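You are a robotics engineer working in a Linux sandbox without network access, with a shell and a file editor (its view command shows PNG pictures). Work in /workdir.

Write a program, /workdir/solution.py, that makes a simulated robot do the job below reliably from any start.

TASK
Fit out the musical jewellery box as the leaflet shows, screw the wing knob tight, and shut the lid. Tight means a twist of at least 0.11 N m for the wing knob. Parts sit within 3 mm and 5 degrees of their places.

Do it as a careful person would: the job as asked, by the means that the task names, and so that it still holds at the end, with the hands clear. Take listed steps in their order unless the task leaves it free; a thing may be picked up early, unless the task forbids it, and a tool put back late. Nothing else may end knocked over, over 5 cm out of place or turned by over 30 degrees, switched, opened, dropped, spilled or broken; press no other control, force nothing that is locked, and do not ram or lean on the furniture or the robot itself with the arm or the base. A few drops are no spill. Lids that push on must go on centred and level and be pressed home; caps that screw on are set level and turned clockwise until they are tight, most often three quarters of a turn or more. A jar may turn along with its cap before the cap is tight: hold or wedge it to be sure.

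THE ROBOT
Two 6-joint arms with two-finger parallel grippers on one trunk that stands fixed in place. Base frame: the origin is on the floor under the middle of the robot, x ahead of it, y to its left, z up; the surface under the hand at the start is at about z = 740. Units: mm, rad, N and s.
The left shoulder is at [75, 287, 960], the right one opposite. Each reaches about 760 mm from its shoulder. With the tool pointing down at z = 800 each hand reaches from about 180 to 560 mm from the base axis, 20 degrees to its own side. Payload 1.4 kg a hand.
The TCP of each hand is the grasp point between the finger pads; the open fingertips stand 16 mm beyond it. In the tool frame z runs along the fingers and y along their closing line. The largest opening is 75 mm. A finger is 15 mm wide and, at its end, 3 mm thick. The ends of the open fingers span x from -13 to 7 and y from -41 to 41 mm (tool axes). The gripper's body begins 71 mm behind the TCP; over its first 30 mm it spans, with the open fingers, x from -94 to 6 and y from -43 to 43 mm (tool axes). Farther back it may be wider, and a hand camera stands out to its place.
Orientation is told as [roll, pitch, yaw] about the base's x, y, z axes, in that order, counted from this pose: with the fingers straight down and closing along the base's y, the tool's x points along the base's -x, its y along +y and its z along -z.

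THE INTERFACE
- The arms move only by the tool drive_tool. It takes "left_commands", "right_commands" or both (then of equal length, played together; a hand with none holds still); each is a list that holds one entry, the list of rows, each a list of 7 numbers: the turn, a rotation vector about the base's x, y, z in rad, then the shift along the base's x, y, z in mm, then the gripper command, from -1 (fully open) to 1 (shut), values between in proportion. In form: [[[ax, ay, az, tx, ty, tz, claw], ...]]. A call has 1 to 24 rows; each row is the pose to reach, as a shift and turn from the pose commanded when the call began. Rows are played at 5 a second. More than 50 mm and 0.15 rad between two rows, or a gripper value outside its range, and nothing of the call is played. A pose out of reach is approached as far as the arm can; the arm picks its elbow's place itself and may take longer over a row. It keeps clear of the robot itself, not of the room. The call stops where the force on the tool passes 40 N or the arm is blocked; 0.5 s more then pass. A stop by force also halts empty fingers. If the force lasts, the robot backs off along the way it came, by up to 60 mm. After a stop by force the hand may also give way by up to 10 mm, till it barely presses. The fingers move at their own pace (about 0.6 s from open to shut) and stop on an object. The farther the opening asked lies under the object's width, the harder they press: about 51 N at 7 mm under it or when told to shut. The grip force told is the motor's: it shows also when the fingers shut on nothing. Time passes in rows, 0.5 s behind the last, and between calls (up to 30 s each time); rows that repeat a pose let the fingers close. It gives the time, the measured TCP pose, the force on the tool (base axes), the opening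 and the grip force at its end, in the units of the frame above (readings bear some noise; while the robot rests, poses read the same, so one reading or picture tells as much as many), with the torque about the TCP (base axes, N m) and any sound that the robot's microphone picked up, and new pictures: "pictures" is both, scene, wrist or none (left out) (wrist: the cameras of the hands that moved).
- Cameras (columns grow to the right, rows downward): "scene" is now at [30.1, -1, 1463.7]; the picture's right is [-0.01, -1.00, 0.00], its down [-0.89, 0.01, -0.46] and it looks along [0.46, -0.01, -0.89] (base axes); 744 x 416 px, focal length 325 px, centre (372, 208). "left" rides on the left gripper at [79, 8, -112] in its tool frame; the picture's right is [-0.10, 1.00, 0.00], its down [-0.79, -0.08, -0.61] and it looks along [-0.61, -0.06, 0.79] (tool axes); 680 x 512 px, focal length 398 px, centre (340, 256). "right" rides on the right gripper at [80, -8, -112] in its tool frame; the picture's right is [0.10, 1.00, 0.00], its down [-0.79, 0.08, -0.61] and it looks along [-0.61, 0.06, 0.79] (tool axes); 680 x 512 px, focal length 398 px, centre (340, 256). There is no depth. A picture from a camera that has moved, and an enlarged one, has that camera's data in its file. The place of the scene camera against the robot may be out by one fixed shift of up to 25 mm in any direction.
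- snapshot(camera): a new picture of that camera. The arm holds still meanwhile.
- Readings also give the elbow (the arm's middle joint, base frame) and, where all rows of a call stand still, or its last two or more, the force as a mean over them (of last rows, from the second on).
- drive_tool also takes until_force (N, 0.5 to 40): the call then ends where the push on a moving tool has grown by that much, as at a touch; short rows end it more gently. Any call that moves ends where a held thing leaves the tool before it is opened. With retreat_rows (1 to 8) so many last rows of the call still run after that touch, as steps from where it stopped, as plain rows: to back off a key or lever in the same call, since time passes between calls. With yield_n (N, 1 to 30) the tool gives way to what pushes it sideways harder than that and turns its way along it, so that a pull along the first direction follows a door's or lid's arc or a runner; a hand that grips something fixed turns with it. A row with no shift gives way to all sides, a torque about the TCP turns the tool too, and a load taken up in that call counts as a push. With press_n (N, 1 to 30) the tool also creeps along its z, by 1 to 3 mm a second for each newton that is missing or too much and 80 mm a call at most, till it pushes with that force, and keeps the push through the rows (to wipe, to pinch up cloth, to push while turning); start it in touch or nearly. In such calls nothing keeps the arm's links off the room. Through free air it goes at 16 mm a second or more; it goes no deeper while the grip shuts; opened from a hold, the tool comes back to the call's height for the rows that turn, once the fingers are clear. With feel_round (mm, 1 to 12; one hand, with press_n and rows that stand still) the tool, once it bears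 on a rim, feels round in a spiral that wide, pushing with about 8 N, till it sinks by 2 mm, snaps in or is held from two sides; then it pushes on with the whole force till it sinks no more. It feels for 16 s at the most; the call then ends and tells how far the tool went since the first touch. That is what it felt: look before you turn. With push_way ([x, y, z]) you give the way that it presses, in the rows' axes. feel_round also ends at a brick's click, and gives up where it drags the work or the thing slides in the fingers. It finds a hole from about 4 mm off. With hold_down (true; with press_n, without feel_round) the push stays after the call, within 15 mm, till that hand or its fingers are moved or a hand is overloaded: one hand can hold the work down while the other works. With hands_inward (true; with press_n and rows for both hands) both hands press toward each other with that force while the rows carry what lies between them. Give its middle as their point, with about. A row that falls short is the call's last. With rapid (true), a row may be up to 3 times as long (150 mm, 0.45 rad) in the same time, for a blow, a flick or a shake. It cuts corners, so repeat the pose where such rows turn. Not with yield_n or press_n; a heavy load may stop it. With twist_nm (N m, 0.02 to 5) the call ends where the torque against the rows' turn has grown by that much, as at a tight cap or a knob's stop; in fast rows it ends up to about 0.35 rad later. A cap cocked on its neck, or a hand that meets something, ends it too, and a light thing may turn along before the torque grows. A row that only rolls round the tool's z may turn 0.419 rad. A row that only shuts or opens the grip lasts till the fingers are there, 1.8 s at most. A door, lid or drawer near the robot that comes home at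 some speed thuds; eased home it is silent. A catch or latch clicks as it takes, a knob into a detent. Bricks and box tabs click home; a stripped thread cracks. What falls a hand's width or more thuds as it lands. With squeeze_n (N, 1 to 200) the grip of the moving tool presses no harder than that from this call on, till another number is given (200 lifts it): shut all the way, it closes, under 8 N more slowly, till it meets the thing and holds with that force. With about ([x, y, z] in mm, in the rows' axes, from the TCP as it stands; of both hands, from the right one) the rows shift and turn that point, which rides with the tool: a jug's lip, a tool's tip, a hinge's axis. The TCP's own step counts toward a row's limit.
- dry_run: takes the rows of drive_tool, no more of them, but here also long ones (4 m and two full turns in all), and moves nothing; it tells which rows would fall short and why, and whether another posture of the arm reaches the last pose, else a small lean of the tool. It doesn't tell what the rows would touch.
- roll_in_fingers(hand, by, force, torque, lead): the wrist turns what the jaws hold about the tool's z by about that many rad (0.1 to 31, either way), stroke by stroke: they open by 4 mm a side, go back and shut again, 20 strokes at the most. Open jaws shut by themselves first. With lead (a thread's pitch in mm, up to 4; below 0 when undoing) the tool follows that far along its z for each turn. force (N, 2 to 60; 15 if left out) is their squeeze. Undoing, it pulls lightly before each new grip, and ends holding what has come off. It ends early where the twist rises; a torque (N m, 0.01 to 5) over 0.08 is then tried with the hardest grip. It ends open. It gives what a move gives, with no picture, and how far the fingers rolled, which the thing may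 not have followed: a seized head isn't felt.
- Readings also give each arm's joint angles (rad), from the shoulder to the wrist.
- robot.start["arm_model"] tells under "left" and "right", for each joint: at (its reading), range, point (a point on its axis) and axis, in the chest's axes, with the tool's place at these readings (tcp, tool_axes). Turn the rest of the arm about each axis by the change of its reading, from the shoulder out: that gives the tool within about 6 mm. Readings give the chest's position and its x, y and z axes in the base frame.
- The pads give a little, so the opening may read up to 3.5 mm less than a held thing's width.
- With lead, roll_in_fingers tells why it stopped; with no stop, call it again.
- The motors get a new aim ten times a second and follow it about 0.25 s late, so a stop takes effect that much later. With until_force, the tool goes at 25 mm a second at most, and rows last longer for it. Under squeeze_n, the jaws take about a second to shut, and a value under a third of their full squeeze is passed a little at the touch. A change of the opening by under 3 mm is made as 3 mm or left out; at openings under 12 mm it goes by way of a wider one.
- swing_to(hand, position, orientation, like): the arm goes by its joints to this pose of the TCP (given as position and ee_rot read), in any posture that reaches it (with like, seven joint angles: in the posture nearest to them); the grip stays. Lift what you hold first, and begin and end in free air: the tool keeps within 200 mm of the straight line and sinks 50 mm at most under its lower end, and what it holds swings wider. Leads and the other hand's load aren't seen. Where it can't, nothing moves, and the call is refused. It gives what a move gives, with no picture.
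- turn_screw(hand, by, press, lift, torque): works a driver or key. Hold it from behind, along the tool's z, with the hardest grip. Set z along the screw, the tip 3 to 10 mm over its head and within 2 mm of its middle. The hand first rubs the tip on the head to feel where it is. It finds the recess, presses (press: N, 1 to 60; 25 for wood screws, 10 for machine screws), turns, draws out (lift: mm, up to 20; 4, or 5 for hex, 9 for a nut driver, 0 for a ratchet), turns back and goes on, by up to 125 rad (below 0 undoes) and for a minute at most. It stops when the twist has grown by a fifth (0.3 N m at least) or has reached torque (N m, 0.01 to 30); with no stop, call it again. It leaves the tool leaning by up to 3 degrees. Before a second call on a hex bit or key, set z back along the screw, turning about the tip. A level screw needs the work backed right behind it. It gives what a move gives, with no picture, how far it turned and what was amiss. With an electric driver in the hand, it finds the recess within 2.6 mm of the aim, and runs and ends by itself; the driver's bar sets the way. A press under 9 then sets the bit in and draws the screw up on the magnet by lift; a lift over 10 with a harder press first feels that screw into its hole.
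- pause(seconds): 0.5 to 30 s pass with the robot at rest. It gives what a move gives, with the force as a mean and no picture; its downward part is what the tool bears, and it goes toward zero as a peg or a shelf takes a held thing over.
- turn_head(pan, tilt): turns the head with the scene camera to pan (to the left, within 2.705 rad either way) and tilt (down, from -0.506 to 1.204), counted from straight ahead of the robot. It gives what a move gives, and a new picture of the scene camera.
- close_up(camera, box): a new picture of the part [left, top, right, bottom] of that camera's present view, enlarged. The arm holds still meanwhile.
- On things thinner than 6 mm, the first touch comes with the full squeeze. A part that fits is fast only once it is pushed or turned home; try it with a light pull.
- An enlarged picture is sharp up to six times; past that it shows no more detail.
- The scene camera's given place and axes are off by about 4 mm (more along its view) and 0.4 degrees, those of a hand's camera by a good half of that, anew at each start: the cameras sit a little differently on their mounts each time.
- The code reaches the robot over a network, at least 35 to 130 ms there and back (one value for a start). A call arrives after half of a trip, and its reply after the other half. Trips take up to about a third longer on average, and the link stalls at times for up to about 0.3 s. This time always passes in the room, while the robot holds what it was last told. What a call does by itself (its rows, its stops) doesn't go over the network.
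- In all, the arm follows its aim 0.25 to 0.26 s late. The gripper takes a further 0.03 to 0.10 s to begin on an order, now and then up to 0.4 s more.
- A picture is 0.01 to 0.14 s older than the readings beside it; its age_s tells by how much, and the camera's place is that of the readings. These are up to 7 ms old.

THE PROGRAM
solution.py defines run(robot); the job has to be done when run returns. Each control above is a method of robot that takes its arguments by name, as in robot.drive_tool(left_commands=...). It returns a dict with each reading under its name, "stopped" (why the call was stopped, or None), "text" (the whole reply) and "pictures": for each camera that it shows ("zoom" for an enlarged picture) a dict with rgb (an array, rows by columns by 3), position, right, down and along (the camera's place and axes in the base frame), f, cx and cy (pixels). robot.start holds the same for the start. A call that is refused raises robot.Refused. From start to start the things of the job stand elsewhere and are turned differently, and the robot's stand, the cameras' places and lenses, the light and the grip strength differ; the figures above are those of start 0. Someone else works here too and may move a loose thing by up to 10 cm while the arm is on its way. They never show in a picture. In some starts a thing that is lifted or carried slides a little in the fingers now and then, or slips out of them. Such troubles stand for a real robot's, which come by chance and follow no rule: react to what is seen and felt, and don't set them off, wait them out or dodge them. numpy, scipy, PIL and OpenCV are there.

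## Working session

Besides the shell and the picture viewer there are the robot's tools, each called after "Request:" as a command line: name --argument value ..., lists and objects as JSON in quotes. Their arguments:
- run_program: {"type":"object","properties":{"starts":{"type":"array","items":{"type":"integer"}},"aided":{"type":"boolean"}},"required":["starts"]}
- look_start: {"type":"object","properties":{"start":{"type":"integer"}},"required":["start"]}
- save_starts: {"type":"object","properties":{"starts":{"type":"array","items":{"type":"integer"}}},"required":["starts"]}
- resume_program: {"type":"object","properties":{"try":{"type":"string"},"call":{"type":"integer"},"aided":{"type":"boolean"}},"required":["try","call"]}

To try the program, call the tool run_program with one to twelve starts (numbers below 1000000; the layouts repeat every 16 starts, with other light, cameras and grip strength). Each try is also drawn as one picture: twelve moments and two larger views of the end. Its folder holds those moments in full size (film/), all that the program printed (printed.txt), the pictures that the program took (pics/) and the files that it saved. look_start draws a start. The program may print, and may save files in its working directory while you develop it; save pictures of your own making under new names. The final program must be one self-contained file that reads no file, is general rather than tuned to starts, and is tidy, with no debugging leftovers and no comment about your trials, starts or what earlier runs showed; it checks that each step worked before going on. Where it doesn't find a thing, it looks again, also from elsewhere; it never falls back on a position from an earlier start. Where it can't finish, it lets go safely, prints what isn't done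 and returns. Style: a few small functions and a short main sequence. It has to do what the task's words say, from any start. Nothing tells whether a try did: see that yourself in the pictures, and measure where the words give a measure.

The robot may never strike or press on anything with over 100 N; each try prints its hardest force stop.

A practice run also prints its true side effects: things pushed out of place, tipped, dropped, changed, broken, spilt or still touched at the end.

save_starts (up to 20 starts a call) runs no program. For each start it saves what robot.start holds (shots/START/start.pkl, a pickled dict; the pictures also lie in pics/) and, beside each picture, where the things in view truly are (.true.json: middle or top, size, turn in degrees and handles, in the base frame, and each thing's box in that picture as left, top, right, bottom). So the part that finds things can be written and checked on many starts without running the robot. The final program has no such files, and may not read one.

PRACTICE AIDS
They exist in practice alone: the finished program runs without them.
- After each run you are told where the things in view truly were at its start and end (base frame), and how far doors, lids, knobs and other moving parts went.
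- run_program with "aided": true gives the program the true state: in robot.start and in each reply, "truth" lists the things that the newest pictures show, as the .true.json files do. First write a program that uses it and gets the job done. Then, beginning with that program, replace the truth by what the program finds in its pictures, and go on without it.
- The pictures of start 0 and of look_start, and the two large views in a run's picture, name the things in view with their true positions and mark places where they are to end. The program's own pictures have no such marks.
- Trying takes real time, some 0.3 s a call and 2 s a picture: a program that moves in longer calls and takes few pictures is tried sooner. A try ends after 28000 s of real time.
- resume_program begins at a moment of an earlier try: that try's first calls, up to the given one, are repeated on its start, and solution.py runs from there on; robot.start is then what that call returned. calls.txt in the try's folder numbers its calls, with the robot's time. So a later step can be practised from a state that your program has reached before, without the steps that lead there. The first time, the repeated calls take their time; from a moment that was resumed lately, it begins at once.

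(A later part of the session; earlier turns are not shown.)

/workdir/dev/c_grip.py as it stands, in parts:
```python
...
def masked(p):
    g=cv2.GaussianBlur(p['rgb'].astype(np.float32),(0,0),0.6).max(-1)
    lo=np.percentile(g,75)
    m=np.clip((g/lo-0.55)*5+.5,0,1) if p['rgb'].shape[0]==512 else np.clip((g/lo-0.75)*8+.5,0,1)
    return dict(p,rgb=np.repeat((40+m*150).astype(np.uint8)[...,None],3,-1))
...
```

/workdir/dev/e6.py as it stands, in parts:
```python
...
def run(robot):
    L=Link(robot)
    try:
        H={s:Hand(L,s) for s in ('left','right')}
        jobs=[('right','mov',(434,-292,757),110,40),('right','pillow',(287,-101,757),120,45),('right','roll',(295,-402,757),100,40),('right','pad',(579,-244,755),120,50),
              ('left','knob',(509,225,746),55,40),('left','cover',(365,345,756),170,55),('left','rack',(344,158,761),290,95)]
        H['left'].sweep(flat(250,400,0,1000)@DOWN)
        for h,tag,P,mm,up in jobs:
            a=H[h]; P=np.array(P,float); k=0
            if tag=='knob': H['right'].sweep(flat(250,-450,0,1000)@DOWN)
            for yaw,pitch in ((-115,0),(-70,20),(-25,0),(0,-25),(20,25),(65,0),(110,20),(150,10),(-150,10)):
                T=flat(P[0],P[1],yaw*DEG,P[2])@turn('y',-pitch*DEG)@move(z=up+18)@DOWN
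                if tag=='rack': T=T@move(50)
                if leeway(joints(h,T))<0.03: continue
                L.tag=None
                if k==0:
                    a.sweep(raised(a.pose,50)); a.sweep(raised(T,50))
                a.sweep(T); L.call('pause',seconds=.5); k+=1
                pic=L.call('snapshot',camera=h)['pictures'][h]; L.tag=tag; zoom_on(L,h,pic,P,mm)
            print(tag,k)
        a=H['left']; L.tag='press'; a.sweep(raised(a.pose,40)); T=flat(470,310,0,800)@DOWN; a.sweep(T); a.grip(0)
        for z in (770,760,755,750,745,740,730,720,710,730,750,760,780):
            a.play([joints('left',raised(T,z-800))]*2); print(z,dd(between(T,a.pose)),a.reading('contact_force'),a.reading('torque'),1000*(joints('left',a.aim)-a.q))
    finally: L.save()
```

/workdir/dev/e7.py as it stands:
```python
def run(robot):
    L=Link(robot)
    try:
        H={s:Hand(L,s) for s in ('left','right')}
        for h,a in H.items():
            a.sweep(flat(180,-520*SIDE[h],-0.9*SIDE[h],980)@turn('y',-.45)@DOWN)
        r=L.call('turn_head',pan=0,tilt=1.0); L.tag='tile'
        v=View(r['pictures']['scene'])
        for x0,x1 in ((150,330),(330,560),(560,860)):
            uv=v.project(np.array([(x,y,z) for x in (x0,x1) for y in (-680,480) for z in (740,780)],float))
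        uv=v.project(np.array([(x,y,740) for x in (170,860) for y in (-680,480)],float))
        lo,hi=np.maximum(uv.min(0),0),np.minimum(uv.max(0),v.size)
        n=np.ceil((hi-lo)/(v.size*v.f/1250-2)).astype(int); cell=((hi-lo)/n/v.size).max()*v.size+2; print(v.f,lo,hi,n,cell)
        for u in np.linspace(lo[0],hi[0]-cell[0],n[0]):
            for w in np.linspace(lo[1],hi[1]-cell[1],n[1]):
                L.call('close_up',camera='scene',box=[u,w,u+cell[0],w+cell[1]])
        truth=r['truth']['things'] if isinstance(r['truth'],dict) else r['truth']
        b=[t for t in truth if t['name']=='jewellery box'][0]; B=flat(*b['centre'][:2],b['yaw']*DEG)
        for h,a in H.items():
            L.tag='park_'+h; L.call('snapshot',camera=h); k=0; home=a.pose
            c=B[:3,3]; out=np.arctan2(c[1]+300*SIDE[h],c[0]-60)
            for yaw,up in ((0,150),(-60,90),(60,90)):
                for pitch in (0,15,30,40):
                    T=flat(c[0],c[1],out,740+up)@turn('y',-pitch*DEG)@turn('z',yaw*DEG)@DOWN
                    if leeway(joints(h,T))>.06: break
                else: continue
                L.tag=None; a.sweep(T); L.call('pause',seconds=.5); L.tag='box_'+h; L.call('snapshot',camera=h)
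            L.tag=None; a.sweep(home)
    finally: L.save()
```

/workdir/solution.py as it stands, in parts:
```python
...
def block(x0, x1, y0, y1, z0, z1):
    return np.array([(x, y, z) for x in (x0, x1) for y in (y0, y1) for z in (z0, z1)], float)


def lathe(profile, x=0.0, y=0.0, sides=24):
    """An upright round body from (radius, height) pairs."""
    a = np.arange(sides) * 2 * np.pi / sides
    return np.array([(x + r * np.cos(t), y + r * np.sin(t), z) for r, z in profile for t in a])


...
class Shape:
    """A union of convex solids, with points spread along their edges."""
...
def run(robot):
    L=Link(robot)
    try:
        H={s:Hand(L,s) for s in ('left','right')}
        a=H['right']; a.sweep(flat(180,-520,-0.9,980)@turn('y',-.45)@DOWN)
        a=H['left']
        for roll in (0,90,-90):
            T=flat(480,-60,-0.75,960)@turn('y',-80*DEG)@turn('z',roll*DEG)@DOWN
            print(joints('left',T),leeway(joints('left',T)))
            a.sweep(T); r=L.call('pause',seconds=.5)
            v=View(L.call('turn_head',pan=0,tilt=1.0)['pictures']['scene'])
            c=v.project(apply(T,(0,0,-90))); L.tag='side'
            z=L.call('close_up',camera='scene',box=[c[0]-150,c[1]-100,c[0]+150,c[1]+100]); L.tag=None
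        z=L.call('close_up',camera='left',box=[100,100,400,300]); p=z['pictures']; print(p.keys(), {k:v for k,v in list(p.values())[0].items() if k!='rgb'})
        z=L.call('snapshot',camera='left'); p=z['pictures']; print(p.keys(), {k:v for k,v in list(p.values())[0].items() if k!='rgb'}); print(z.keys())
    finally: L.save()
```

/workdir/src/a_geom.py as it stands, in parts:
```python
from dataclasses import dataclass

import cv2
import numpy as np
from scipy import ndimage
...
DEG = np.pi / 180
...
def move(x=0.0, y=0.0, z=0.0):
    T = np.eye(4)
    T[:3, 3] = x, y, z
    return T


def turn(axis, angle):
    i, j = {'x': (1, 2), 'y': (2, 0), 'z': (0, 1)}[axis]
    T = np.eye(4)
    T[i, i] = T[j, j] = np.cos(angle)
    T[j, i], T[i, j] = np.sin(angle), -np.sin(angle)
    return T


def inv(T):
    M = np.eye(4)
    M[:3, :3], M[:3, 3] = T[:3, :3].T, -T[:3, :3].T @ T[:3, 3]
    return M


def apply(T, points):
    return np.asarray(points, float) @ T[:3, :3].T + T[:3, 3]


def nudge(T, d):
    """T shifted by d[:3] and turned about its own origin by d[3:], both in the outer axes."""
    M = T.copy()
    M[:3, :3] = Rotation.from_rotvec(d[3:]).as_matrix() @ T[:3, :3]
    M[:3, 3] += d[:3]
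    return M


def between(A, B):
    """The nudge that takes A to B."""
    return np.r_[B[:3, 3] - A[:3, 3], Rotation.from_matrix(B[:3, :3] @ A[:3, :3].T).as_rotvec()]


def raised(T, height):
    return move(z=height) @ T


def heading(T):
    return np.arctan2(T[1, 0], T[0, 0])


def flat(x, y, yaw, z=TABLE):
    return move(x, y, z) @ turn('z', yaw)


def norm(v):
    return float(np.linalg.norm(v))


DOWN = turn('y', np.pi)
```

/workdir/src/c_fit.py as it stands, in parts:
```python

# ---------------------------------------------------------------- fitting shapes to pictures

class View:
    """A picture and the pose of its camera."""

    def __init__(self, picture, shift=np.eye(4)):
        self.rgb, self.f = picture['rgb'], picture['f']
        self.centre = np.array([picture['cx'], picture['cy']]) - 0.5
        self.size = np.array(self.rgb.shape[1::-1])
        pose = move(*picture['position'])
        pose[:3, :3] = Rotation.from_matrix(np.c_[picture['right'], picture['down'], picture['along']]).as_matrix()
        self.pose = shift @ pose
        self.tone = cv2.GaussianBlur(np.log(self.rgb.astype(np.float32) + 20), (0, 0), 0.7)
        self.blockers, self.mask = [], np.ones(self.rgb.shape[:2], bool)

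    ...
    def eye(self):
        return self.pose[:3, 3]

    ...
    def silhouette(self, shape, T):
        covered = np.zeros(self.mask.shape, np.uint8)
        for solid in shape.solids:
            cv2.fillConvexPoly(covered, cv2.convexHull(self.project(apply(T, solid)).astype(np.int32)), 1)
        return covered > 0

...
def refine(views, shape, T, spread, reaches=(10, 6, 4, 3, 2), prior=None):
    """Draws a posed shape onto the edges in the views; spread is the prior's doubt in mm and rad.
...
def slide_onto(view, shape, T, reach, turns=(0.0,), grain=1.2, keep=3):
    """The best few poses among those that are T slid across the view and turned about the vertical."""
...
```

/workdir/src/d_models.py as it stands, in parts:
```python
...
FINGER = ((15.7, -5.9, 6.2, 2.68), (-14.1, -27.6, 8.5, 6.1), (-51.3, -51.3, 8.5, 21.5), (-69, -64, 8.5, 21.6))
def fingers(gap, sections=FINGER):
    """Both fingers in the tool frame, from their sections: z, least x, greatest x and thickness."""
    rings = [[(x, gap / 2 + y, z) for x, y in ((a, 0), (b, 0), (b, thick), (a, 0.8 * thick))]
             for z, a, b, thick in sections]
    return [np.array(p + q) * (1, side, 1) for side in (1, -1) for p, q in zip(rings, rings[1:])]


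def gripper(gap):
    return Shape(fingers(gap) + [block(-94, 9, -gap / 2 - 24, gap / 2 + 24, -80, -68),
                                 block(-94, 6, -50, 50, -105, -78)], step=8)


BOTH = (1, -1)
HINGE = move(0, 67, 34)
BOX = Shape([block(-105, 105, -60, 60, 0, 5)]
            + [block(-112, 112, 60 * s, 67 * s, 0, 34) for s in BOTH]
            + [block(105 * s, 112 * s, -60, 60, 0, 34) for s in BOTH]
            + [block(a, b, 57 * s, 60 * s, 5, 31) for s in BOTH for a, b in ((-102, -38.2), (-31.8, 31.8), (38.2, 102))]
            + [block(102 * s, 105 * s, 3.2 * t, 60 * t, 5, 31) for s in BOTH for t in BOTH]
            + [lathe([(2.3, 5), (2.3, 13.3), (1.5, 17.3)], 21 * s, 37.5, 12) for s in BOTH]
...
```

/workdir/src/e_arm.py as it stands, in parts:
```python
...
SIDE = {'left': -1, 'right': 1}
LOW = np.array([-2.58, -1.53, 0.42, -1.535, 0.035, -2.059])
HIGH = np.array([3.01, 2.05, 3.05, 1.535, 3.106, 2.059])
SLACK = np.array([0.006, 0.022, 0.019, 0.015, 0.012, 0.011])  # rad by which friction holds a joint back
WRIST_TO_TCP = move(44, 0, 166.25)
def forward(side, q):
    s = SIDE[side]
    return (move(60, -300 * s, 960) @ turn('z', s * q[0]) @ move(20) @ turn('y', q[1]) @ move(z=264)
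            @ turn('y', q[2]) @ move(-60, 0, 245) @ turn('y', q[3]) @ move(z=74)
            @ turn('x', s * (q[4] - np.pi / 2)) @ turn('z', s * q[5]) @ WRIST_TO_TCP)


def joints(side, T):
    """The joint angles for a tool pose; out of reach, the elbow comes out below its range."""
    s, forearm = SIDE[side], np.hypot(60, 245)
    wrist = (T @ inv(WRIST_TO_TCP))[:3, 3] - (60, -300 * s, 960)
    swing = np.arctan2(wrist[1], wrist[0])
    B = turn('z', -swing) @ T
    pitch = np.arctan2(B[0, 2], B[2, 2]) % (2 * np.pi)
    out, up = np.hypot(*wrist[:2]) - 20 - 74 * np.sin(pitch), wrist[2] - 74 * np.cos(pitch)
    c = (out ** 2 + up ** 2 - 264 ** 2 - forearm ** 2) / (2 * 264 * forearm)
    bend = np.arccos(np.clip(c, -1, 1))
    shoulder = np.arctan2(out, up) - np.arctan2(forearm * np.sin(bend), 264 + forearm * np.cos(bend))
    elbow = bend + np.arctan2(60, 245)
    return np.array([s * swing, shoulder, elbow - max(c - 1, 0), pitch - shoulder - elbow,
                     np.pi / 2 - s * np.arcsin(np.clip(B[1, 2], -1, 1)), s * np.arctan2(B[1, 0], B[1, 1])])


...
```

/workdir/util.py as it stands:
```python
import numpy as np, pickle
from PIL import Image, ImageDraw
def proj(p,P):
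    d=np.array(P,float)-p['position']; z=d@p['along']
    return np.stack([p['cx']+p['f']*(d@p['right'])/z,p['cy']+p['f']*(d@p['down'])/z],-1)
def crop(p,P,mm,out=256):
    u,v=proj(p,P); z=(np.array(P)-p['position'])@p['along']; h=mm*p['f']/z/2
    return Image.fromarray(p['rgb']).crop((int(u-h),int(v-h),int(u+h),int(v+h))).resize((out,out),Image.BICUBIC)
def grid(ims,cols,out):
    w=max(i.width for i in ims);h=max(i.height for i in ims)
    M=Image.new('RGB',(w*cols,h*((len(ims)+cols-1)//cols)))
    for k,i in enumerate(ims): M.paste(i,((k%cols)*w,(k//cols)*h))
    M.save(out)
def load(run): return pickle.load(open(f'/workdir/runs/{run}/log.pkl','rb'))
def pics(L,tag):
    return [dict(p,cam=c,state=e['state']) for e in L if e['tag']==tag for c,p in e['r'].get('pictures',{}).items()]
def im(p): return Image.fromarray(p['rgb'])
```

```bash
cd /workdir; python3 - <<'E'
import re
s=open('src/e_arm.py').read()
a=s.index('def joints'); 
s=s[:a]+'''def wrist_angles(side, swing, T):
    """The pitch of the whole arm and the last two joint angles that give the tool the orientation of T."""
    s, B = SIDE[side], turn('z', -swing) @ T
    return (np.arctan2(B[0, 2], B[2, 2]) % (2 * np.pi), np.pi / 2 - s * np.arcsin(np.clip(B[1, 2], -1, 1)),
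            s * np.arctan2(B[1, 0], B[1, 1]))


def joints(side, T):
    """The joint angles for a tool pose; out of reach, the elbow comes out below its range."""
    s, forearm = SIDE[side], np.hypot(60, 245)
    wrist = (T @ inv(WRIST_TO_TCP))[:3, 3] - (60, -300 * s, 960)
    swing = np.arctan2(wrist[1], wrist[0])
    pitch, lean, roll = wrist_angles(side, swing, T)
    out, up = np.hypot(*wrist[:2]) - 20 - 74 * np.sin(pitch), wrist[2] - 74 * np.cos(pitch)
    c = (out ** 2 + up ** 2 - 264 ** 2 - forearm ** 2) / (2 * 264 * forearm)
    bend = np.arccos(np.clip(c, -1, 1))
    shoulder = np.arctan2(out, up) - np.arctan2(forearm * np.sin(bend), 264 + forearm * np.cos(bend))
    elbow = bend + np.arctan2(60, 245)
    return np.array([s * swing, shoulder, elbow - max(c - 1, 0), pitch - shoulder - elbow, lean, roll])


def leeway(q):
    """How far the joints are from their limits; an arm that is nearly stretched counts as at its limit."""
    return float(min((q - LOW).min(), (HIGH - q).min(), (q[2] - 0.55) / 2))


def strain(side, q, force):
    """By how much the joints have to be aimed past q for the tool to push with this force."""
    levers = np.array([forward(side, q + d)[:3, 3] - forward(side, q - d)[:3, 3] for d in 1e-4 * np.eye(6)]) / 2e-4
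    return levers @ force / STIFFNESS
'''
s=s.replace("SLACK = np.array([0.006, 0.022, 0.019, 0.015, 0.012, 0.011])  # rad by which friction holds a joint back","SLACK = np.array([0.0065, 0.018, 0.019, 0.015, 0.013, 0.014])  # rad by which friction holds a joint back\nSTIFFNESS = np.array([80e3, 80e3, 80e3, 10e3, 10e3, 10e3])  # N mm to the rad")
open('src/e_arm.py','w').write(s)

s=open('src/d_models.py').read()
a=s.index('def gripper'); b=s.index('BOTH =')
s=s[:a]+'''@cache
def gripper(gap):
    """The fingers, and with some room to spare the rail, the wrist and the camera."""
    return Shape(fingers(gap) + [block(-96, 11, -gap / 2 - 26, gap / 2 + 26, -80, -66), block(-98, 10, -58, 58, -108, -76),
                                 lathe([(42, -108), (62, -140), (62, -240)], -44, 0, 10),
                                 block(70, 108, -25, 25, -142, -106)], step=8)


'''+s[b:]
open('src/d_models.py','w').write(s)
s=open('src/a_geom.py').read()
s=s.replace('from dataclasses import dataclass\n','from dataclasses import dataclass\nfrom functools import cache\nfrom itertools import product\n')
open('src/a_geom.py','w').write(s)
s=open('src/c_fit.py').read()
s=s.replace('''    def __init__(self, picture, shift=np.eye(4)):''','''    def __init__(self, picture):''').replace('''        pose = move(*picture['position'])
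        pose[:3, :3] = Rotation.from_matrix(np.c_[picture['right'], picture['down'], picture['along']]).as_matrix()
        self.pose = shift @ pose
''','''        self.pose = move(*picture['position'])
        self.pose[:3, :3] = Rotation.from_matrix(np.c_[picture['right'], picture['down'], picture['along']]).as_matrix()
''')
s+='''

def locate(view, shape, T, spread, reach, variants=((0,) * 6,)):
    """The best fit of a shape within reach mm of T, or of T nudged by one of the variants, and its support."""
    grain = max(0.8, shape.radius / 60)
    guesses = [T] + [M for d in variants for M in slide_onto(view, shape, nudge(T, np.array(d)), reach, grain=grain, keep=2)]
    rough = [refine([view], shape, M, spread, (10, 7, 5, 3), T) for M in guesses]
    return max((refine([view], shape, fit[0], spread, (4, 3, 2, 2), T)[:2]
                for fit in sorted(rough, key=lambda fit: -fit[1])[:2]), key=lambda fit: fit[1])
'''
open('src/c_fit.py','w').write(s)
E
python3 --version
cat > src/f_hand.py <<'E'


class Trouble(Exception):
    """A step went wrong, and things may no longer be where they were."""


class Link:
    """The robot, with its latest readings."""

    def __init__(self, robot):
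        self.robot, self.state = robot, robot.start

    def call(self, name, **arguments):
        try:
            reply = getattr(self.robot, name)(**arguments)
        except self.robot.Refused as refusal:
            raise Trouble(f'{name} was refused: {refusal}')
        if 'left_position' in reply:
            self.state = reply
        return reply


class Hand:
    """One arm with its camera.

    The joints stick and give, so they are aimed past their goals. The tool lies off its readings; what
    the camera shows of that is kept as an offset of the wrist's joints and a shift."""

    def __init__(self, link, side):
        self.link, self.side = link, side
        self.aim, self.claw = self.read, -1.0
        self.offset, self.shift = np.zeros(6), np.zeros(3)
        self.mount = inv(self.read) @ View(link.state['pictures'][side]).pose
        self.load, self.held = None, None  # the thing in the fingers and its pose in the tool frame

    def reading(self, name):
        return self.link.state[f'{self.side}_{name}']

    @property
    def read(self):
        T = move(*self.reading('position'))
        T[:3, :3] = Rotation.from_euler('xyz', self.reading('ee_rot')).as_matrix()
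        return T @ DOWN

    @property
    def q(self):
        return joints(self.side, self.read)

    @property
    def gap(self):
        return self.reading('finger_gap')

    @property
    def pose(self):
        return self.place(self.q)

    def place(self, q):
        return move(*self.shift) @ forward(self.side, q + self.offset)

    def solve(self, T):
        return joints(self.side, move(*-self.shift) @ T) - self.offset

    def correct(self, T):
        """Takes note that the tool truly is at T."""
        q = self.q
        self.offset[3:] = np.array(wrist_angles(self.side, SIDE[self.side] * q[0], T)) - q[3:] - (q[1] + q[2], 0, 0)
        self.shift += T[:3, 3] - self.pose[:3, 3]

    def play(self, aims, **options):
        """Runs through these joint aims."""
        poses, last = [], self.aim
        for q in aims:
            d = between(last, forward(self.side, np.clip(q, LOW + 0.005, HIGH - 0.005)))
            n = int(max(norm(d[:3]) / 48, norm(d[3:]) / 0.145)) + 1
            poses += [nudge(last, d * (k + 1) / n) for k in range(n)]
            last = poses[-1]
        for part in np.array_split(poses, (len(poses) + 23) // 24):
            rows = [[*np.roll(between(self.aim, T), 3).tolist(), self.claw] for T in part]
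            reply = self.link.call('drive_tool', **{f'{self.side}_commands': [rows]}, **options)
            self.aim = self.read if reply['stopped'] else part[-1]
            if reply['stopped']:
                raise Trouble(f'the {self.side} arm was stopped: {reply["stopped"]}')

    def follow(self, path, press=0.0, **options):
        """Moves along a path of joint angles, leading each joint by what its friction holds back.

        With press the tool also bears down with that many newtons."""
        path = np.array(path)
        ahead = path[np.minimum(np.arange(len(path)) + 2, len(path) - 1)] - np.vstack([self.q, path[:-1]])
        lead = 0.85 * SLACK * np.clip(ahead / 0.002, -1, 1)
        push = strain(self.side, path[-1], (0, 0, -press))
        self.play([*(path + lead + push), path[-1] + lead[-1] + push], **options)

    def glide(self, T, step=10.0, **options):
        """Goes to T along a straight line, at most step mm a row."""
        start = self.pose
        d = between(start, T)
        n = int(max(norm(d[:3]) / step, norm(d[3:]) / (0.005 * step))) + 1
        self.follow([self.solve(nudge(start, d * (k + 1) / n)) for k in range(n)], **options)

    def settle(self, T, within=0.8, tries=5):
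        """Creeps up on T until the tool is about that many mm from it."""
        goal = self.solve(T)
        for _ in range(tries):
            if norm(between(self.pose, T) * (1, 1, 0.6, 50, 50, 70)) < within:
                break
            q = self.q
            error, tension = goal - q, joints(self.side, self.aim) - q
            way = np.sign(error) * (np.abs(error) > within * np.array([1, 1, 1, 1.5, 2, 4]) * 1e-3)
            push = np.where(way * tension > 0.4 * SLACK, way * tension + 0.05 * SLACK, 0.5 * SLACK)
            self.play([q + way * push + np.where(way, 0.7 * error, 0.5 * tension)])

    def grip(self, gap, squeeze=200):
        """Lets the arm slacken, and sets the fingers."""
        self.play([self.q])
        self.claw = float(np.clip(1 - gap / 37.5, -1, 1))
        self.play([self.q] * 3, squeeze_n=squeeze)

    def look(self):
        """A view from the camera, posed in the tool frame, with the fingers masked."""
        view = View(self.link.call('snapshot', camera=self.side)['pictures'][self.side])
        view.pose = self.mount
        view.mask = ~ndimage.maximum_filter(view.silhouette(Shape(fingers(self.gap), 50), np.eye(4)), 9)
        return view

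    def calibrate(self, views):
        """Finds how the camera sits on its mount from views of the open fingers."""
        shape, spread = Shape(fingers(75, FINGER[:3]), 1.5, 170), (3, 3, 3, 0.01, 0.01, 0.01)
        for view in views:
            view.pose, view.mask = self.mount, np.ones_like(view.mask)
            view.blockers = [(Shape([block(-70, 20, -70, 70, -60, -46)], 50), np.eye(4), 0)]
        guesses = [np.eye(4)] + [T for view in views for T in slide_onto(view, shape, np.eye(4), 6, grain=0.6, keep=2)]
        fits = [refine(views, shape, T, spread, (8, 6, 4, 3, 2, 2), np.eye(4)) for T in guesses]
        self.mount = inv(max(fits, key=lambda fit: fit[1])[0]) @ self.mount
E
cat > src/e_kit.py <<'E'


@dataclass(eq=False)
class Thing:
    """Something on the table, with what is known of where it is."""
    name: str
    shape: Shape
    colour: str
    width: float  # of its patch of that colour
    share: float  # of its silhouette that has the colour, at least
    turns: int = 360  # degrees after which it looks the same again
    rests: tuple = (move(),)  # the ways in which it may lie on the table
    pinches: tuple = ()  # where the pads may take it: x, y, z, the heading of the tool and the width
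    squeeze: float = 25
    pose: np.ndarray = None
    seat: np.ndarray = None  # its pose in the box, once it is there
E
cat > dev/link.py <<'E'

import pickle, time
np.set_printoptions(suppress=True,linewidth=200,precision=2)
def dd(d): return np.r_[d[:3],d[3:]/DEG].round(1)
LOG=[]; TAG=[None]
_call=Link.call
def _logged(s,name,**kw):
    r=_call(s,name,**kw)
    LOG.append(dict(name=name,tag=TAG[0],kw=kw,r=r,state={k:v for k,v in s.state.items() if k!='pictures'})); return r
Link.call=_logged
def save(): pickle.dump(LOG,open('log.pkl','wb'))
def truth(r,name):
    t=r['truth']; t=t['things'] if isinstance(t,dict) else t
    return [x for x in t if x['name']==name]
E
cat > dev/e9.py <<'E'
def sweep(a,T):
    q0,q1=a.q,a.solve(T); n=int(np.abs(q1-q0).max()/0.09)+3; floor=min(a.pose[2,3],T[2,3])
    P=[a.place(q) for q in np.linspace(q0,q1,n)[1:]]
    a.follow([a.solve(raised(M,max(0,floor-M[2,3]))) for M in P])
def run(robot):
    L=Link(robot)
    try:
        H={s:Hand(L,s) for s in ('left','right')}
        first=View(robot.start['pictures']['right'])
        sweep(H['left'],flat(180,520,0.9,980)@turn('y',-.45)@DOWN)
        b=truth(robot.start,'jewellery box')[0]; B=flat(*b['centre'][:2],b['yaw']*DEG); a=H['right']
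        out=np.arctan2(B[1,3]+300,B[0,3]-60)
        sweep(a,flat(B[0,3],B[1,3],out,860)@turn('y',-.2)@DOWN)
        m=a.mount; a.calibrate([first,a.look()]); print('mount',dd(between(m,a.mount)))
        def align(reach,var):
            v=a.look(); v.pose=a.pose@a.mount; t=time.time()
            T,s=locate(v,BOX,B,(20,20,20,.06,.06,.06),reach,var); print('box',dd(between(B,T)),'%.2f %.1fs'%(s,time.time()-t))
            a.correct(B@inv(T)@a.pose); print('off',a.offset/DEG,a.shift)
        align(40,[(0,0,z,0,0,w) for z in (-12,12) for w in (-.07,0,.07)])
        hinge=B@HINGE
        def lid(angle): return hinge@turn('x',-angle*DEG)
        # right side wall, 100 mm from the hinge; the open lid's frame is upside down
        def tool(angle,tilt):
            p=apply(lid(angle),(108.5,-95,9)); return flat(p[0],p[1],heading(B)+np.pi/2,p[2])@turn('y',-tilt*DEG)@DOWN@move(z=-10)
        tilt=[t for t in range(0,50,5) if leeway(a.solve(raised(tool(180,t),40)))>.05][0]; print('tilt',tilt)
        sweep(a,raised(tool(180,tilt),50)); a.grip(30); align(15,[(0,)*6]); a.glide(tool(180,tilt)); a.settle(tool(180,tilt),1.5); a.grip(0,8); print('gap',a.gap)
        def show(k):
            r=L.call('pause',seconds=.5); p=apply(inv(hinge)@a.pose,(0,0,10)); print(k,'r %.1f ang %.1f'%(np.hypot(*p[1:]),np.arctan2(p[2],p[1])/DEG),a.reading('contact_force'),a.gap,r.get('sound'))
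        show(180)
        for ang in (170,160,145,130):
            a.glide(tool(ang,tilt+(180-ang)*.6),6); show(ang)
        a.grip(30); r=L.call('pause',seconds=2); print(r['text'][-300:])
        r=L.call('turn_head',pan=0,tilt=1.0); print(truth(r,'jewellery box glass lid'),truth(r,'jewellery box'))
        a.glide(a.pose@move(z=-50)); sweep(a,raised(a.pose,50))
        # the base plate
        sweep(a,flat(330,-250,0,830)@DOWN)
        for z in (760,790,830,870):
          for yaw in (0,90,-90):
            T=flat(330,-250,yaw*DEG,z)@DOWN
            rows=[[*np.roll(between(a.aim,move(-x)@T),3).tolist(),a.claw] for x in range(0,220,10)]
            t=L.call('dry_run',right_commands=[rows])['text']; print(z,yaw,t[:260].replace('\n',' '))
    finally: save()
E
cat src/*.py dev/link.py dev/e9.py > solution.py
```

```text
Python 3.13.15
```

Request:
run_program --starts '[1,13]' --aided true

```text
start 1: the program ran to its end; ended at 44 s after 40 calls; force stops 0; side effects: none; picture: runs/014_start1/film.png
truly, at the start (base frame, mm): jewellery box middle [396.0, -146.0, 757.0], turned -88.0 degrees; long divider middle [308.0, 95.0, 761.0], turned 4.0 degrees; short divider middle [311.0, 50.0, 761.0], turned 4.0 degrees; short divider middle [314.0, 5.0, 761.0], turned 4.0 degrees; music movement middle [377.0, -442.0, 757.0], turned 125.0 degrees; movement cover middle [295.0, 251.0, 756.0], turned 24.0 degrees; ring roll middle [254.0, -191.0, 757.0], turned -143.0 degrees; ring roll middle [243.0, -56.0, 757.0], turned 59.0 degrees; ring roll middle [198.0, -496.0, 757.0], turned -44.0 degrees; watch pillow middle [405.0, -341.0, 757.0], turned 46.0 degrees; watch pillow middle [251.0, -401.0, 757.0], turned 40.0 degrees; earring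 pad middle [512.0, -415.0, 755.0], turned -5.0 degrees; wing knob middle [515.0, 143.0, 746.0], turned -45.0 degrees; divider rack middle [311.0, 50.0, 748.0], turned -86.0 degrees; parts rest middle [318.0, 261.0, 747.0], turned 24.0 degrees; jewellery box glass lid middle [530.0, -141.0, 753.0], turned to 180.0 degrees (shut 0.0, open 180.0)
truly, at the end (base frame, mm): jewellery box middle [368.0, -158.0, 757.0], turned -88.0 degrees; long divider middle [308.0, 95.0, 761.0], turned 4.0 degrees; short divider middle [311.0, 50.0, 761.0], turned 4.0 degrees; short divider middle [314.0, 5.0, 761.0], turned 4.0 degrees; music movement middle [377.0, -442.0, 757.0], turned 125.0 degrees; movement cover middle [295.0, 251.0, 756.0], turned 24.0 degrees; ring roll middle [254.0, -191.0, 757.0], turned -143.0 degrees; ring roll middle [243.0, -56.0, 757.0], turned 59.0 degrees; ring roll middle [198.0, -496.0, 757.0], turned -44.0 degrees; watch pillow middle [405.0, -341.0, 757.0], turned 46.0 degrees; watch pillow middle [251.0, -401.0, 757.0], turned 40.0 degrees; earring pad middle [512.0, -415.0, 755.0], turned -5.0 degrees; wing knob middle [515.0, 143.0, 746.0], turned -45.0 degrees; jewellery box glass lid middle [502.0, -154.0, 753.0], turned to 180.0 degrees (shut 0.0, open 180.0); card drawer middle [338.0, 454.0, 755.0], turned -87.0 degrees; card drawer middle [338.0, 565.0, 755.0], turned -94.0 degrees
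truly, parts that move: jewellery box glass lid turns from 0 (shut) to 180 (open) degrees: 180 at the start, 163.4 to 180 on the way, 180 at the end
llery box', 'centre': [368.0, -158.0, 757.0], 'size': [224.0, 134.0, 34.0], 'yaw': -88.0, 'tilt': 0, 'foot_top_z': [740.0, 774.0]}]
760 0 right hand would fall short: row 14, 15, 16, 17, 18, 19, 20, 21, 22 (row 14: the arm would meet the robot's body; short by 4.0 mm and 0.0 rad; no clear posture reaches the last pose from here)
760 90 right hand would fall short: row 14, 15, 16, 17, 18, 19, 20, 21, 22 (row 14: the arm would meet the robot's body; short by 8.0 mm and 0.0 rad; no clear posture reaches the last pose from here)
760 -90 right hand would fall short: row 14, 15, 16, 17, 18, 19, 20, 21, 22 (row 14: the arm would meet the robot's body; short by 7.0 mm and 0.0 rad; no clear posture reaches the last pose from here)
790 0 right hand would fall short: row 16, 17, 18, 19, 20, 21, 22 (row 16: the arm would meet the robot's body; short by 12.0 mm and 0.0 rad; no clear posture reaches the last pose from here)
790 90 right hand would fall short: row 14, 15, 16, 17, 18, 19, 20, 21, 22 (row 14: the arm would meet the robot's body; short by 5.0 mm and 0.0 rad; no clear posture reaches the last pose from here)
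790 -90 right hand would fall short: row 14, 15, 16, 17, 18, 19, 20, 21, 22 (row 14: the arm would meet the robot's body; short by 5.0 mm and 0.0 rad; no clear posture reaches the last pose from here)
830 0 right hand would fall short: row 13, 14, 15, 16, 17, 18, 19, 20, 21, 22 (row 13: the arm would meet the robot's body; short by 9.0 mm and 0.0 rad; no clear posture reaches the last pose from here)
830 90 right hand would fall short: row 15, 16, 17, 18, 19, 20, 21, 22 (row 15: the arm would meet the robot's body; short by 3.0 mm and 0.0 rad; no clear posture reaches the last pose from here)
830 -90 right hand would fall short: row 15, 16, 17, 18, 19, 20, 21, 22 (row 15: the arm would meet the robot's body; short by 4.0 mm and 0.0 rad; no clear posture reaches the last pose from here)
870 0 right hand would fall short: row 14, 15, 16, 17, 18, 19, 20, 21, 22 (row 14: the arm would meet the robot's body; short by 12.0 mm and 0.0 rad; no clear posture reaches the last pose from here)
870 90 right hand would fall short: row 17, 18, 19, 20, 21, 22 (row 17: the arm would meet the robot's body; short by 12.0 mm and 0.0 rad; no clear posture reaches the last pose from here)
870 -90 right hand would fall short: row 17, 18, 19, 20, 21, 22 (row 17: the arm would meet the robot's body; short by 13.0 mm and 0.0 rad; no clear posture reaches the last pose from here)

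start 13: the program ran to its end; ended at 45 s after 41 calls; force stops 0; side effects: none; picture: runs/014_start13/film.png
truly, at the start (base frame, mm): jewellery box middle [300.0, -145.0, 757.0], turned -90.0 degrees; long divider middle [292.0, 110.0, 761.0], turned 10.0 degrees; short divider middle [300.0, 66.0, 761.0], turned 10.0 degrees; short divider middle [308.0, 22.0, 761.0], turned 10.0 degrees; music movement middle [216.0, -541.0, 757.0], turned 65.0 degrees; movement cover middle [316.0, 247.0, 756.0], turned 5.0 degrees; ring roll middle [452.0, -344.0, 757.0], turned -64.0 degrees; ring roll middle [336.0, -351.0, 757.0], turned -5.0 degrees; ring roll middle [347.0, -455.0, 757.0], turned 105.0 degrees; watch pillow middle [201.0, -346.0, 757.0], turned 70.0 degrees; watch pillow middle [441.0, -466.0, 757.0], turned -73.0 degrees; earring pad middle [566.0, -395.0, 755.0], turned 4.0 degrees; wing knob middle [470.0, 222.0, 746.0], turned -11.0 degrees; divider rack middle [300.0, 66.0, 748.0], turned -80.0 degrees; parts rest middle [341.0, 249.0, 747.0], turned 5.0 degrees; jewellery box glass lid middle [435.0, -144.0, 753.0], turned to 180.0 degrees (shut 0.0, open 180.0)
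truly, at the end (base frame, mm): jewellery box middle [287.0, -148.0, 757.0], turned -92.0 degrees; long divider middle [292.0, 110.0, 761.0], turned 10.0 degrees; short divider middle [300.0, 66.0, 761.0], turned 10.0 degrees; short divider middle [308.0, 22.0, 761.0], turned 10.0 degrees; movement cover middle [316.0, 247.0, 756.0], turned 5.0 degrees; ring roll middle [452.0, -344.0, 757.0], turned -64.0 degrees; ring roll middle [336.0, -351.0, 757.0], turned -5.0 degrees; ring roll middle [347.0, -455.0, 757.0], turned 105.0 degrees; watch pillow middle [201.0, -346.0, 757.0], turned 70.0 degrees; watch pillow middle [441.0, -466.0, 757.0], turned -73.0 degrees; earring pad middle [566.0, -395.0, 755.0], turned 4.0 degrees; wing knob middle [470.0, 222.0, 746.0], turned -11.0 degrees; jewellery box glass lid middle [422.0, -152.0, 753.0], turned to 180.0 degrees (shut 0.0, open 180.0); card drawer middle [288.0, 515.0, 755.0], turned -94.0 degrees; card drawer middle [288.0, 404.0, 755.0], turned -87.0 degrees; ring pad middle [420.0, 515.0, 751.0], turned -93.0 degrees
truly, parts that move: jewellery box glass lid turns from 0 (shut) to 180 (open) degrees: 180 at the start, 162.9 to 180 on the way, 180 at the end
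ewellery box', 'centre': [287.0, -148.0, 757.0], 'size': [224.0, 134.0, 34.0], 'yaw': -92.0, 'tilt': 0, 'foot_top_z': [740.0, 774.0]}]
760 0 right hand would fall short: row 14, 15, 16, 17, 18, 19, 20, 21, 22 (row 14: the arm would meet the robot's body; short by 4.0 mm and 0.0 rad; no clear posture reaches the last pose from here)
760 90 right hand would fall short: row 14, 15, 16, 17, 18, 19, 20, 21, 22 (row 14: the arm would meet the robot's body; short by 8.0 mm and 0.0 rad; no clear posture reaches the last pose from here)
760 -90 right hand would fall short: row 14, 15, 16, 17, 18, 19, 20, 21, 22 (row 14: the arm would meet the robot's body; short by 8.0 mm and 0.0 rad; no clear posture reaches the last pose from here)
790 0 right hand would fall short: row 15, 16, 17, 18, 19, 20, 21, 22 (row 15: the arm would meet the robot's body; short by 4.0 mm and 0.0 rad; no clear posture reaches the last pose from here)
790 90 right hand would fall short: row 14, 15, 16, 17, 18, 19, 20, 21, 22 (row 14: the arm would meet the robot's body; short by 5.0 mm and 0.0 rad; no clear posture reaches the last pose from here)
790 -90 right hand would fall short: row 14, 15, 16, 17, 18, 19, 20, 21, 22 (row 14: the arm would meet the robot's body; short by 6.0 mm and 0.0 rad; no clear posture reaches the last pose from here)
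830 0 right hand would fall short: row 13, 14, 15, 16, 17, 18, 19, 20, 21, 22 (row 13: the arm would meet the robot's body; short by 8.0 mm and 0.0 rad; no clear posture reaches the last pose from here)
830 90 right hand would fall short: row 16, 17, 18, 19, 20, 21, 22 (row 16: the arm would meet the robot's body; short by 13.0 mm and 0.0 rad; no clear posture reaches the last pose from here)
830 -90 right hand would fall short: row 16, 17, 18, 19, 20, 21, 22 (row 16: the arm would meet the robot's body; short by 13.0 mm and 0.0 rad; no clear posture reaches the last pose from here)
870 0 right hand would fall short: row 14, 15, 16, 17, 18, 19, 20, 21, 22 (row 14: the arm would meet the robot's body; short by 11.0 mm and 0.0 rad; no clear posture reaches the last pose from here)
870 90 right hand would fall short: row 17, 18, 19, 20, 21, 22 (row 17: the arm would meet the robot's body; short by 12.0 mm and 0.0 rad; no clear posture reaches the last pose from here)
870 -90 right hand would fall short: row 17, 18, 19, 20, 21, 22 (row 17: the arm would meet the robot's body; short by 11.0 mm and 0.0 rad; no clear posture reaches the last pose from here)
```

```bash
cd /workdir; head -c 2200 runs/014_start1/printed.txt; echo; echo; head -c 1300 runs/014_start13/printed.txt
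```

```text
mount [ 2.5  4.1  1.4  0.2 -0.2  0.2]
box [ -4.  -10.5  -0.1   0.5   2.4   5. ] 0.48 0.4s
off [ 0.    0.    0.   -1.87  2.39  4.64] [-8.76 11.32 -0.29]
tilt 10
box [0. 0. 0. 0. 0. 0.] 0.00 0.0s
off [ 0.    0.    0.   -1.87  2.39  4.64] [-8.76 11.32 -0.29]
gap 14.6
180 r 96.9 ang -4.2 [-0.8, 1.1, 0.3] 7.1 None
170 r 95.3 ang -0.7 [7.8, 0.9, -0.9] 6.8 None
160 r 88.3 ang 6.1 [6.7, 1.4, -2.8] 6.8 None
145 r 79.5 ang 22.8 [5.5, 0.6, -3.0] 6.8 None
130 r 75.1 ang 41.9 [4.7, -0.3, -3.3] 6.8 None
.01, 0.02, -0.01]
right_finger_gap: 29.9
right_finger_force: 0.0
right_joint angles: [0.087, 0.51, 0.0, 1.885, 0.145, 1.578, -0.033]
right_elbow: [208.1, -287.0, 1190.1]
chest position: [-0.2, -0.2, 960.0]
chest axes: [[1.0, 0.0, 0.0], [0.0, 1.0, 0.0], [0.0, 0.0, 1.0]]
head pan, tilt: [-0.18, 1.136]
[{'name': 'jewellery box glass lid', 'centre': [502.0, -154.0, 753.0], 'handles': [[569.0, -151.0, 758.0]], 'moves': 'turns', 'axis': [-0.03, 1.0, 0.0], 'pivot': [435.0, -156.0, 774.0], 'now': 180.0, 'shut_open': [0.0, 180.0]}] [{'name': 'jewellery box', 'centre': [368.0, -158.0, 757.0], 'size': [224.0, 134.0, 34.0], 'yaw': -88.0, 'tilt': 0, 'foot_top_z': [740.0, 774.0]}]
760 0 right hand would fall short: row 14, 15, 16, 17, 18, 19, 20, 21, 22 (row 14: the arm would meet the robot's body; short by 4.0 mm and 0.0 rad; no clear posture reaches the last pose from here)
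760 90 right hand would fall short: row 14, 15, 16, 17, 18, 19, 20, 21, 22 (row 14: the arm would meet the robot's body; short by 8.0 mm and 0.0 rad; no clear posture reaches the last pose from here)
760 -90 right hand would fall short: row 14, 15, 16, 17, 18, 19, 20, 21, 22 (row 14: the arm would meet the robot's body; short by 7.0 mm and 0.0 rad; no clear posture reaches the last pose from here)
790 0 right hand would fall short: row 16, 17, 18, 19, 20, 21, 22 (row 16: the arm would meet the robot's body; short by 12.0 mm and 0.0 rad; no clear posture reaches the last pose from here)
790 90 right hand would fall short: row 14, 15, 16, 17, 18, 19, 20, 21, 22 (row 14: the arm would meet the robot's body; short by 5.0 mm and 0.0 rad; no clear posture reaches the last pose from here)
790 -90 right hand would fall short: 

mount [0.  2.3 2.2 0.2 0.2 0.2]
box [-1.   9.  -1.2  2.  -1.7 -4.9] 0.63 0.4s
off [ 0.    0.    0.    2.58 -0.04 -4.92] [11.95  4.24  1.21]
tilt 0
box [0. 0. 0. 0. 0. 0.] 0.00 0.0s
off [ 0.    0.    0.    2.58 -0.04 -4.92] [11.95  4.24  1.21]
gap 13.4
180 r 96.4 ang -5.8 [-0.3, -1.0, 0.7] 7.0 None
170 r 93.5 ang -1.5 [4.9, -0.1, -3.2] 7.0 None
160 r 92.9 ang 8.9 [4.5, 0.3, -3.0] 7.0 None
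145 r 91.6 ang 26.6 [4.3, -0.1, -1.6] 7.0 None
130 r 91.9 ang 42.4 [3.9, -0.8, -1.9] 7.1 None
[0.0, 0.01, -0.02]
right_finger_gap: 30.0
right_finger_force: 0.1
right_joint angles: [0.131, 0.208, 0.0, 2.213, 0.168, 1.662, 0.216]
right_elbow: [134.0, -290.1, 1218.0]
chest position: [0.1, 0.1, 960.0]
chest axes: [[1.0, 0.0, 0.0], [0.0, 1.0, 0.0], [0.0, 0.0, 1.0]]
head pan, tilt: [-0.487, 1.143]
[{'name': 'jewellery box glass lid', 'centre': [422.0, -152.0, 753.0], 'handles': [[489.0, -154.0, 758.0]], 'moves': 'turns', 'axis': [0.03, 1.0, 0.0], 'pivot': [354.0, -150.0, 774.0], 'now': 180.0, 'shut_open': [0.0, 180.0]}] [{'name': 'jewellery box', 'centre': [287.0, -148.0, 757.0], 'size': [224.0, 134.0, 34.0], 'yaw': -92.0, 'tilt': 0, 'foot_top_z': [740.0, 774.0]}]
760 0 right hand would fall short: row 14, 15, 16, 17, 18, 19, 20, 21, 22 (row 14: the arm would meet the robot's body; short by 4.0 mm and 
```

View /workdir/runs/014_start1/film.png

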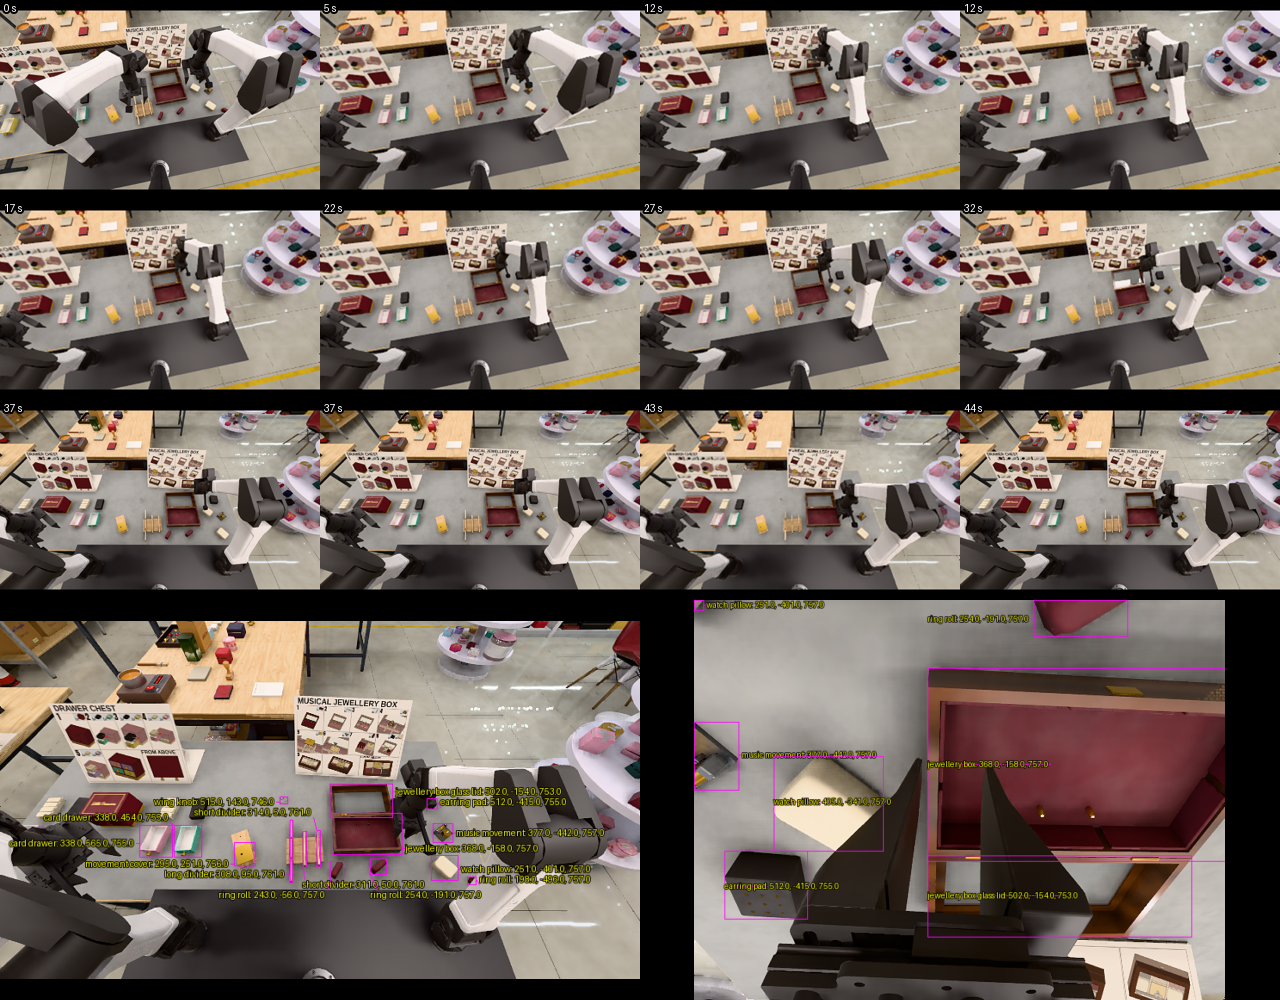

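```bash
cd /workdir; ls runs/014_start1/film runs/014_start13/film; cat runs/014_start1/calls.txt | cut -c1-110 | head -30; python3 -c "
from PIL import Image
import glob,sys
sys.path.insert(0,'.')
from util import grid
f=sorted(glob.glob('runs/014_start1/film/*'))[6:8]+sorted(glob.glob('runs/014_start13/film/*'))[6:8]
ims=[Image.open(x) for x in f]; print(ims[0].size)
w,h=ims[0].size
grid([i.crop((int(w*.35),int(h*.1),int(w*.8),int(h*.7))).resize((600,450),Image.BICUBIC) for i in ims],2,'/tmp/a.png')"
```

```text
runs/014_start1/film:
00_0s.png
01_5s.png
02_12s.png
03_12s.png
04_17s.png
05_22s.png
06_27s.png
07_32s.png
08_37s.png
09_37s.png
10_43s.png
11_44s.png

runs/014_start13/film:
00_0s.png
01_5s.png
02_13s.png
03_13s.png
04_19s.png
05_24s.png
06_30s.png
07_37s.png
08_39s.png
09_39s.png
10_44s.png
11_45s.png
1 5.2 s drive_tool
2 7.4 s drive_tool
3 7.5 s snapshot
4 7.6 s snapshot
5 11.6 s drive_tool
6 12.4 s drive_tool
7 13.6 s drive_tool
8 13.7 s snapshot
9 15.7 s drive_tool
10 16.5 s drive_tool
11 17.3 s drive_tool
12 18.6 s drive_tool
13 19.6 s pause
14 21.2 s drive_tool
15 22.3 s pause
16 24.1 s drive_tool
17 25.2 s pause
18 27.4 s drive_tool
19 28.4 s pause
20 30.6 s drive_tool
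21 31.7 s pause
22 32.5 s drive_tool
23 33.7 s drive_tool
24 36.2 s pause
25 37.4 s turn_head
26 39.5 s drive_tool
27 41.0 s drive_tool
28 43.2 s drive_tool
29 43.3 s dry_run
30 43.4 s dry_run
(640, 400)
```

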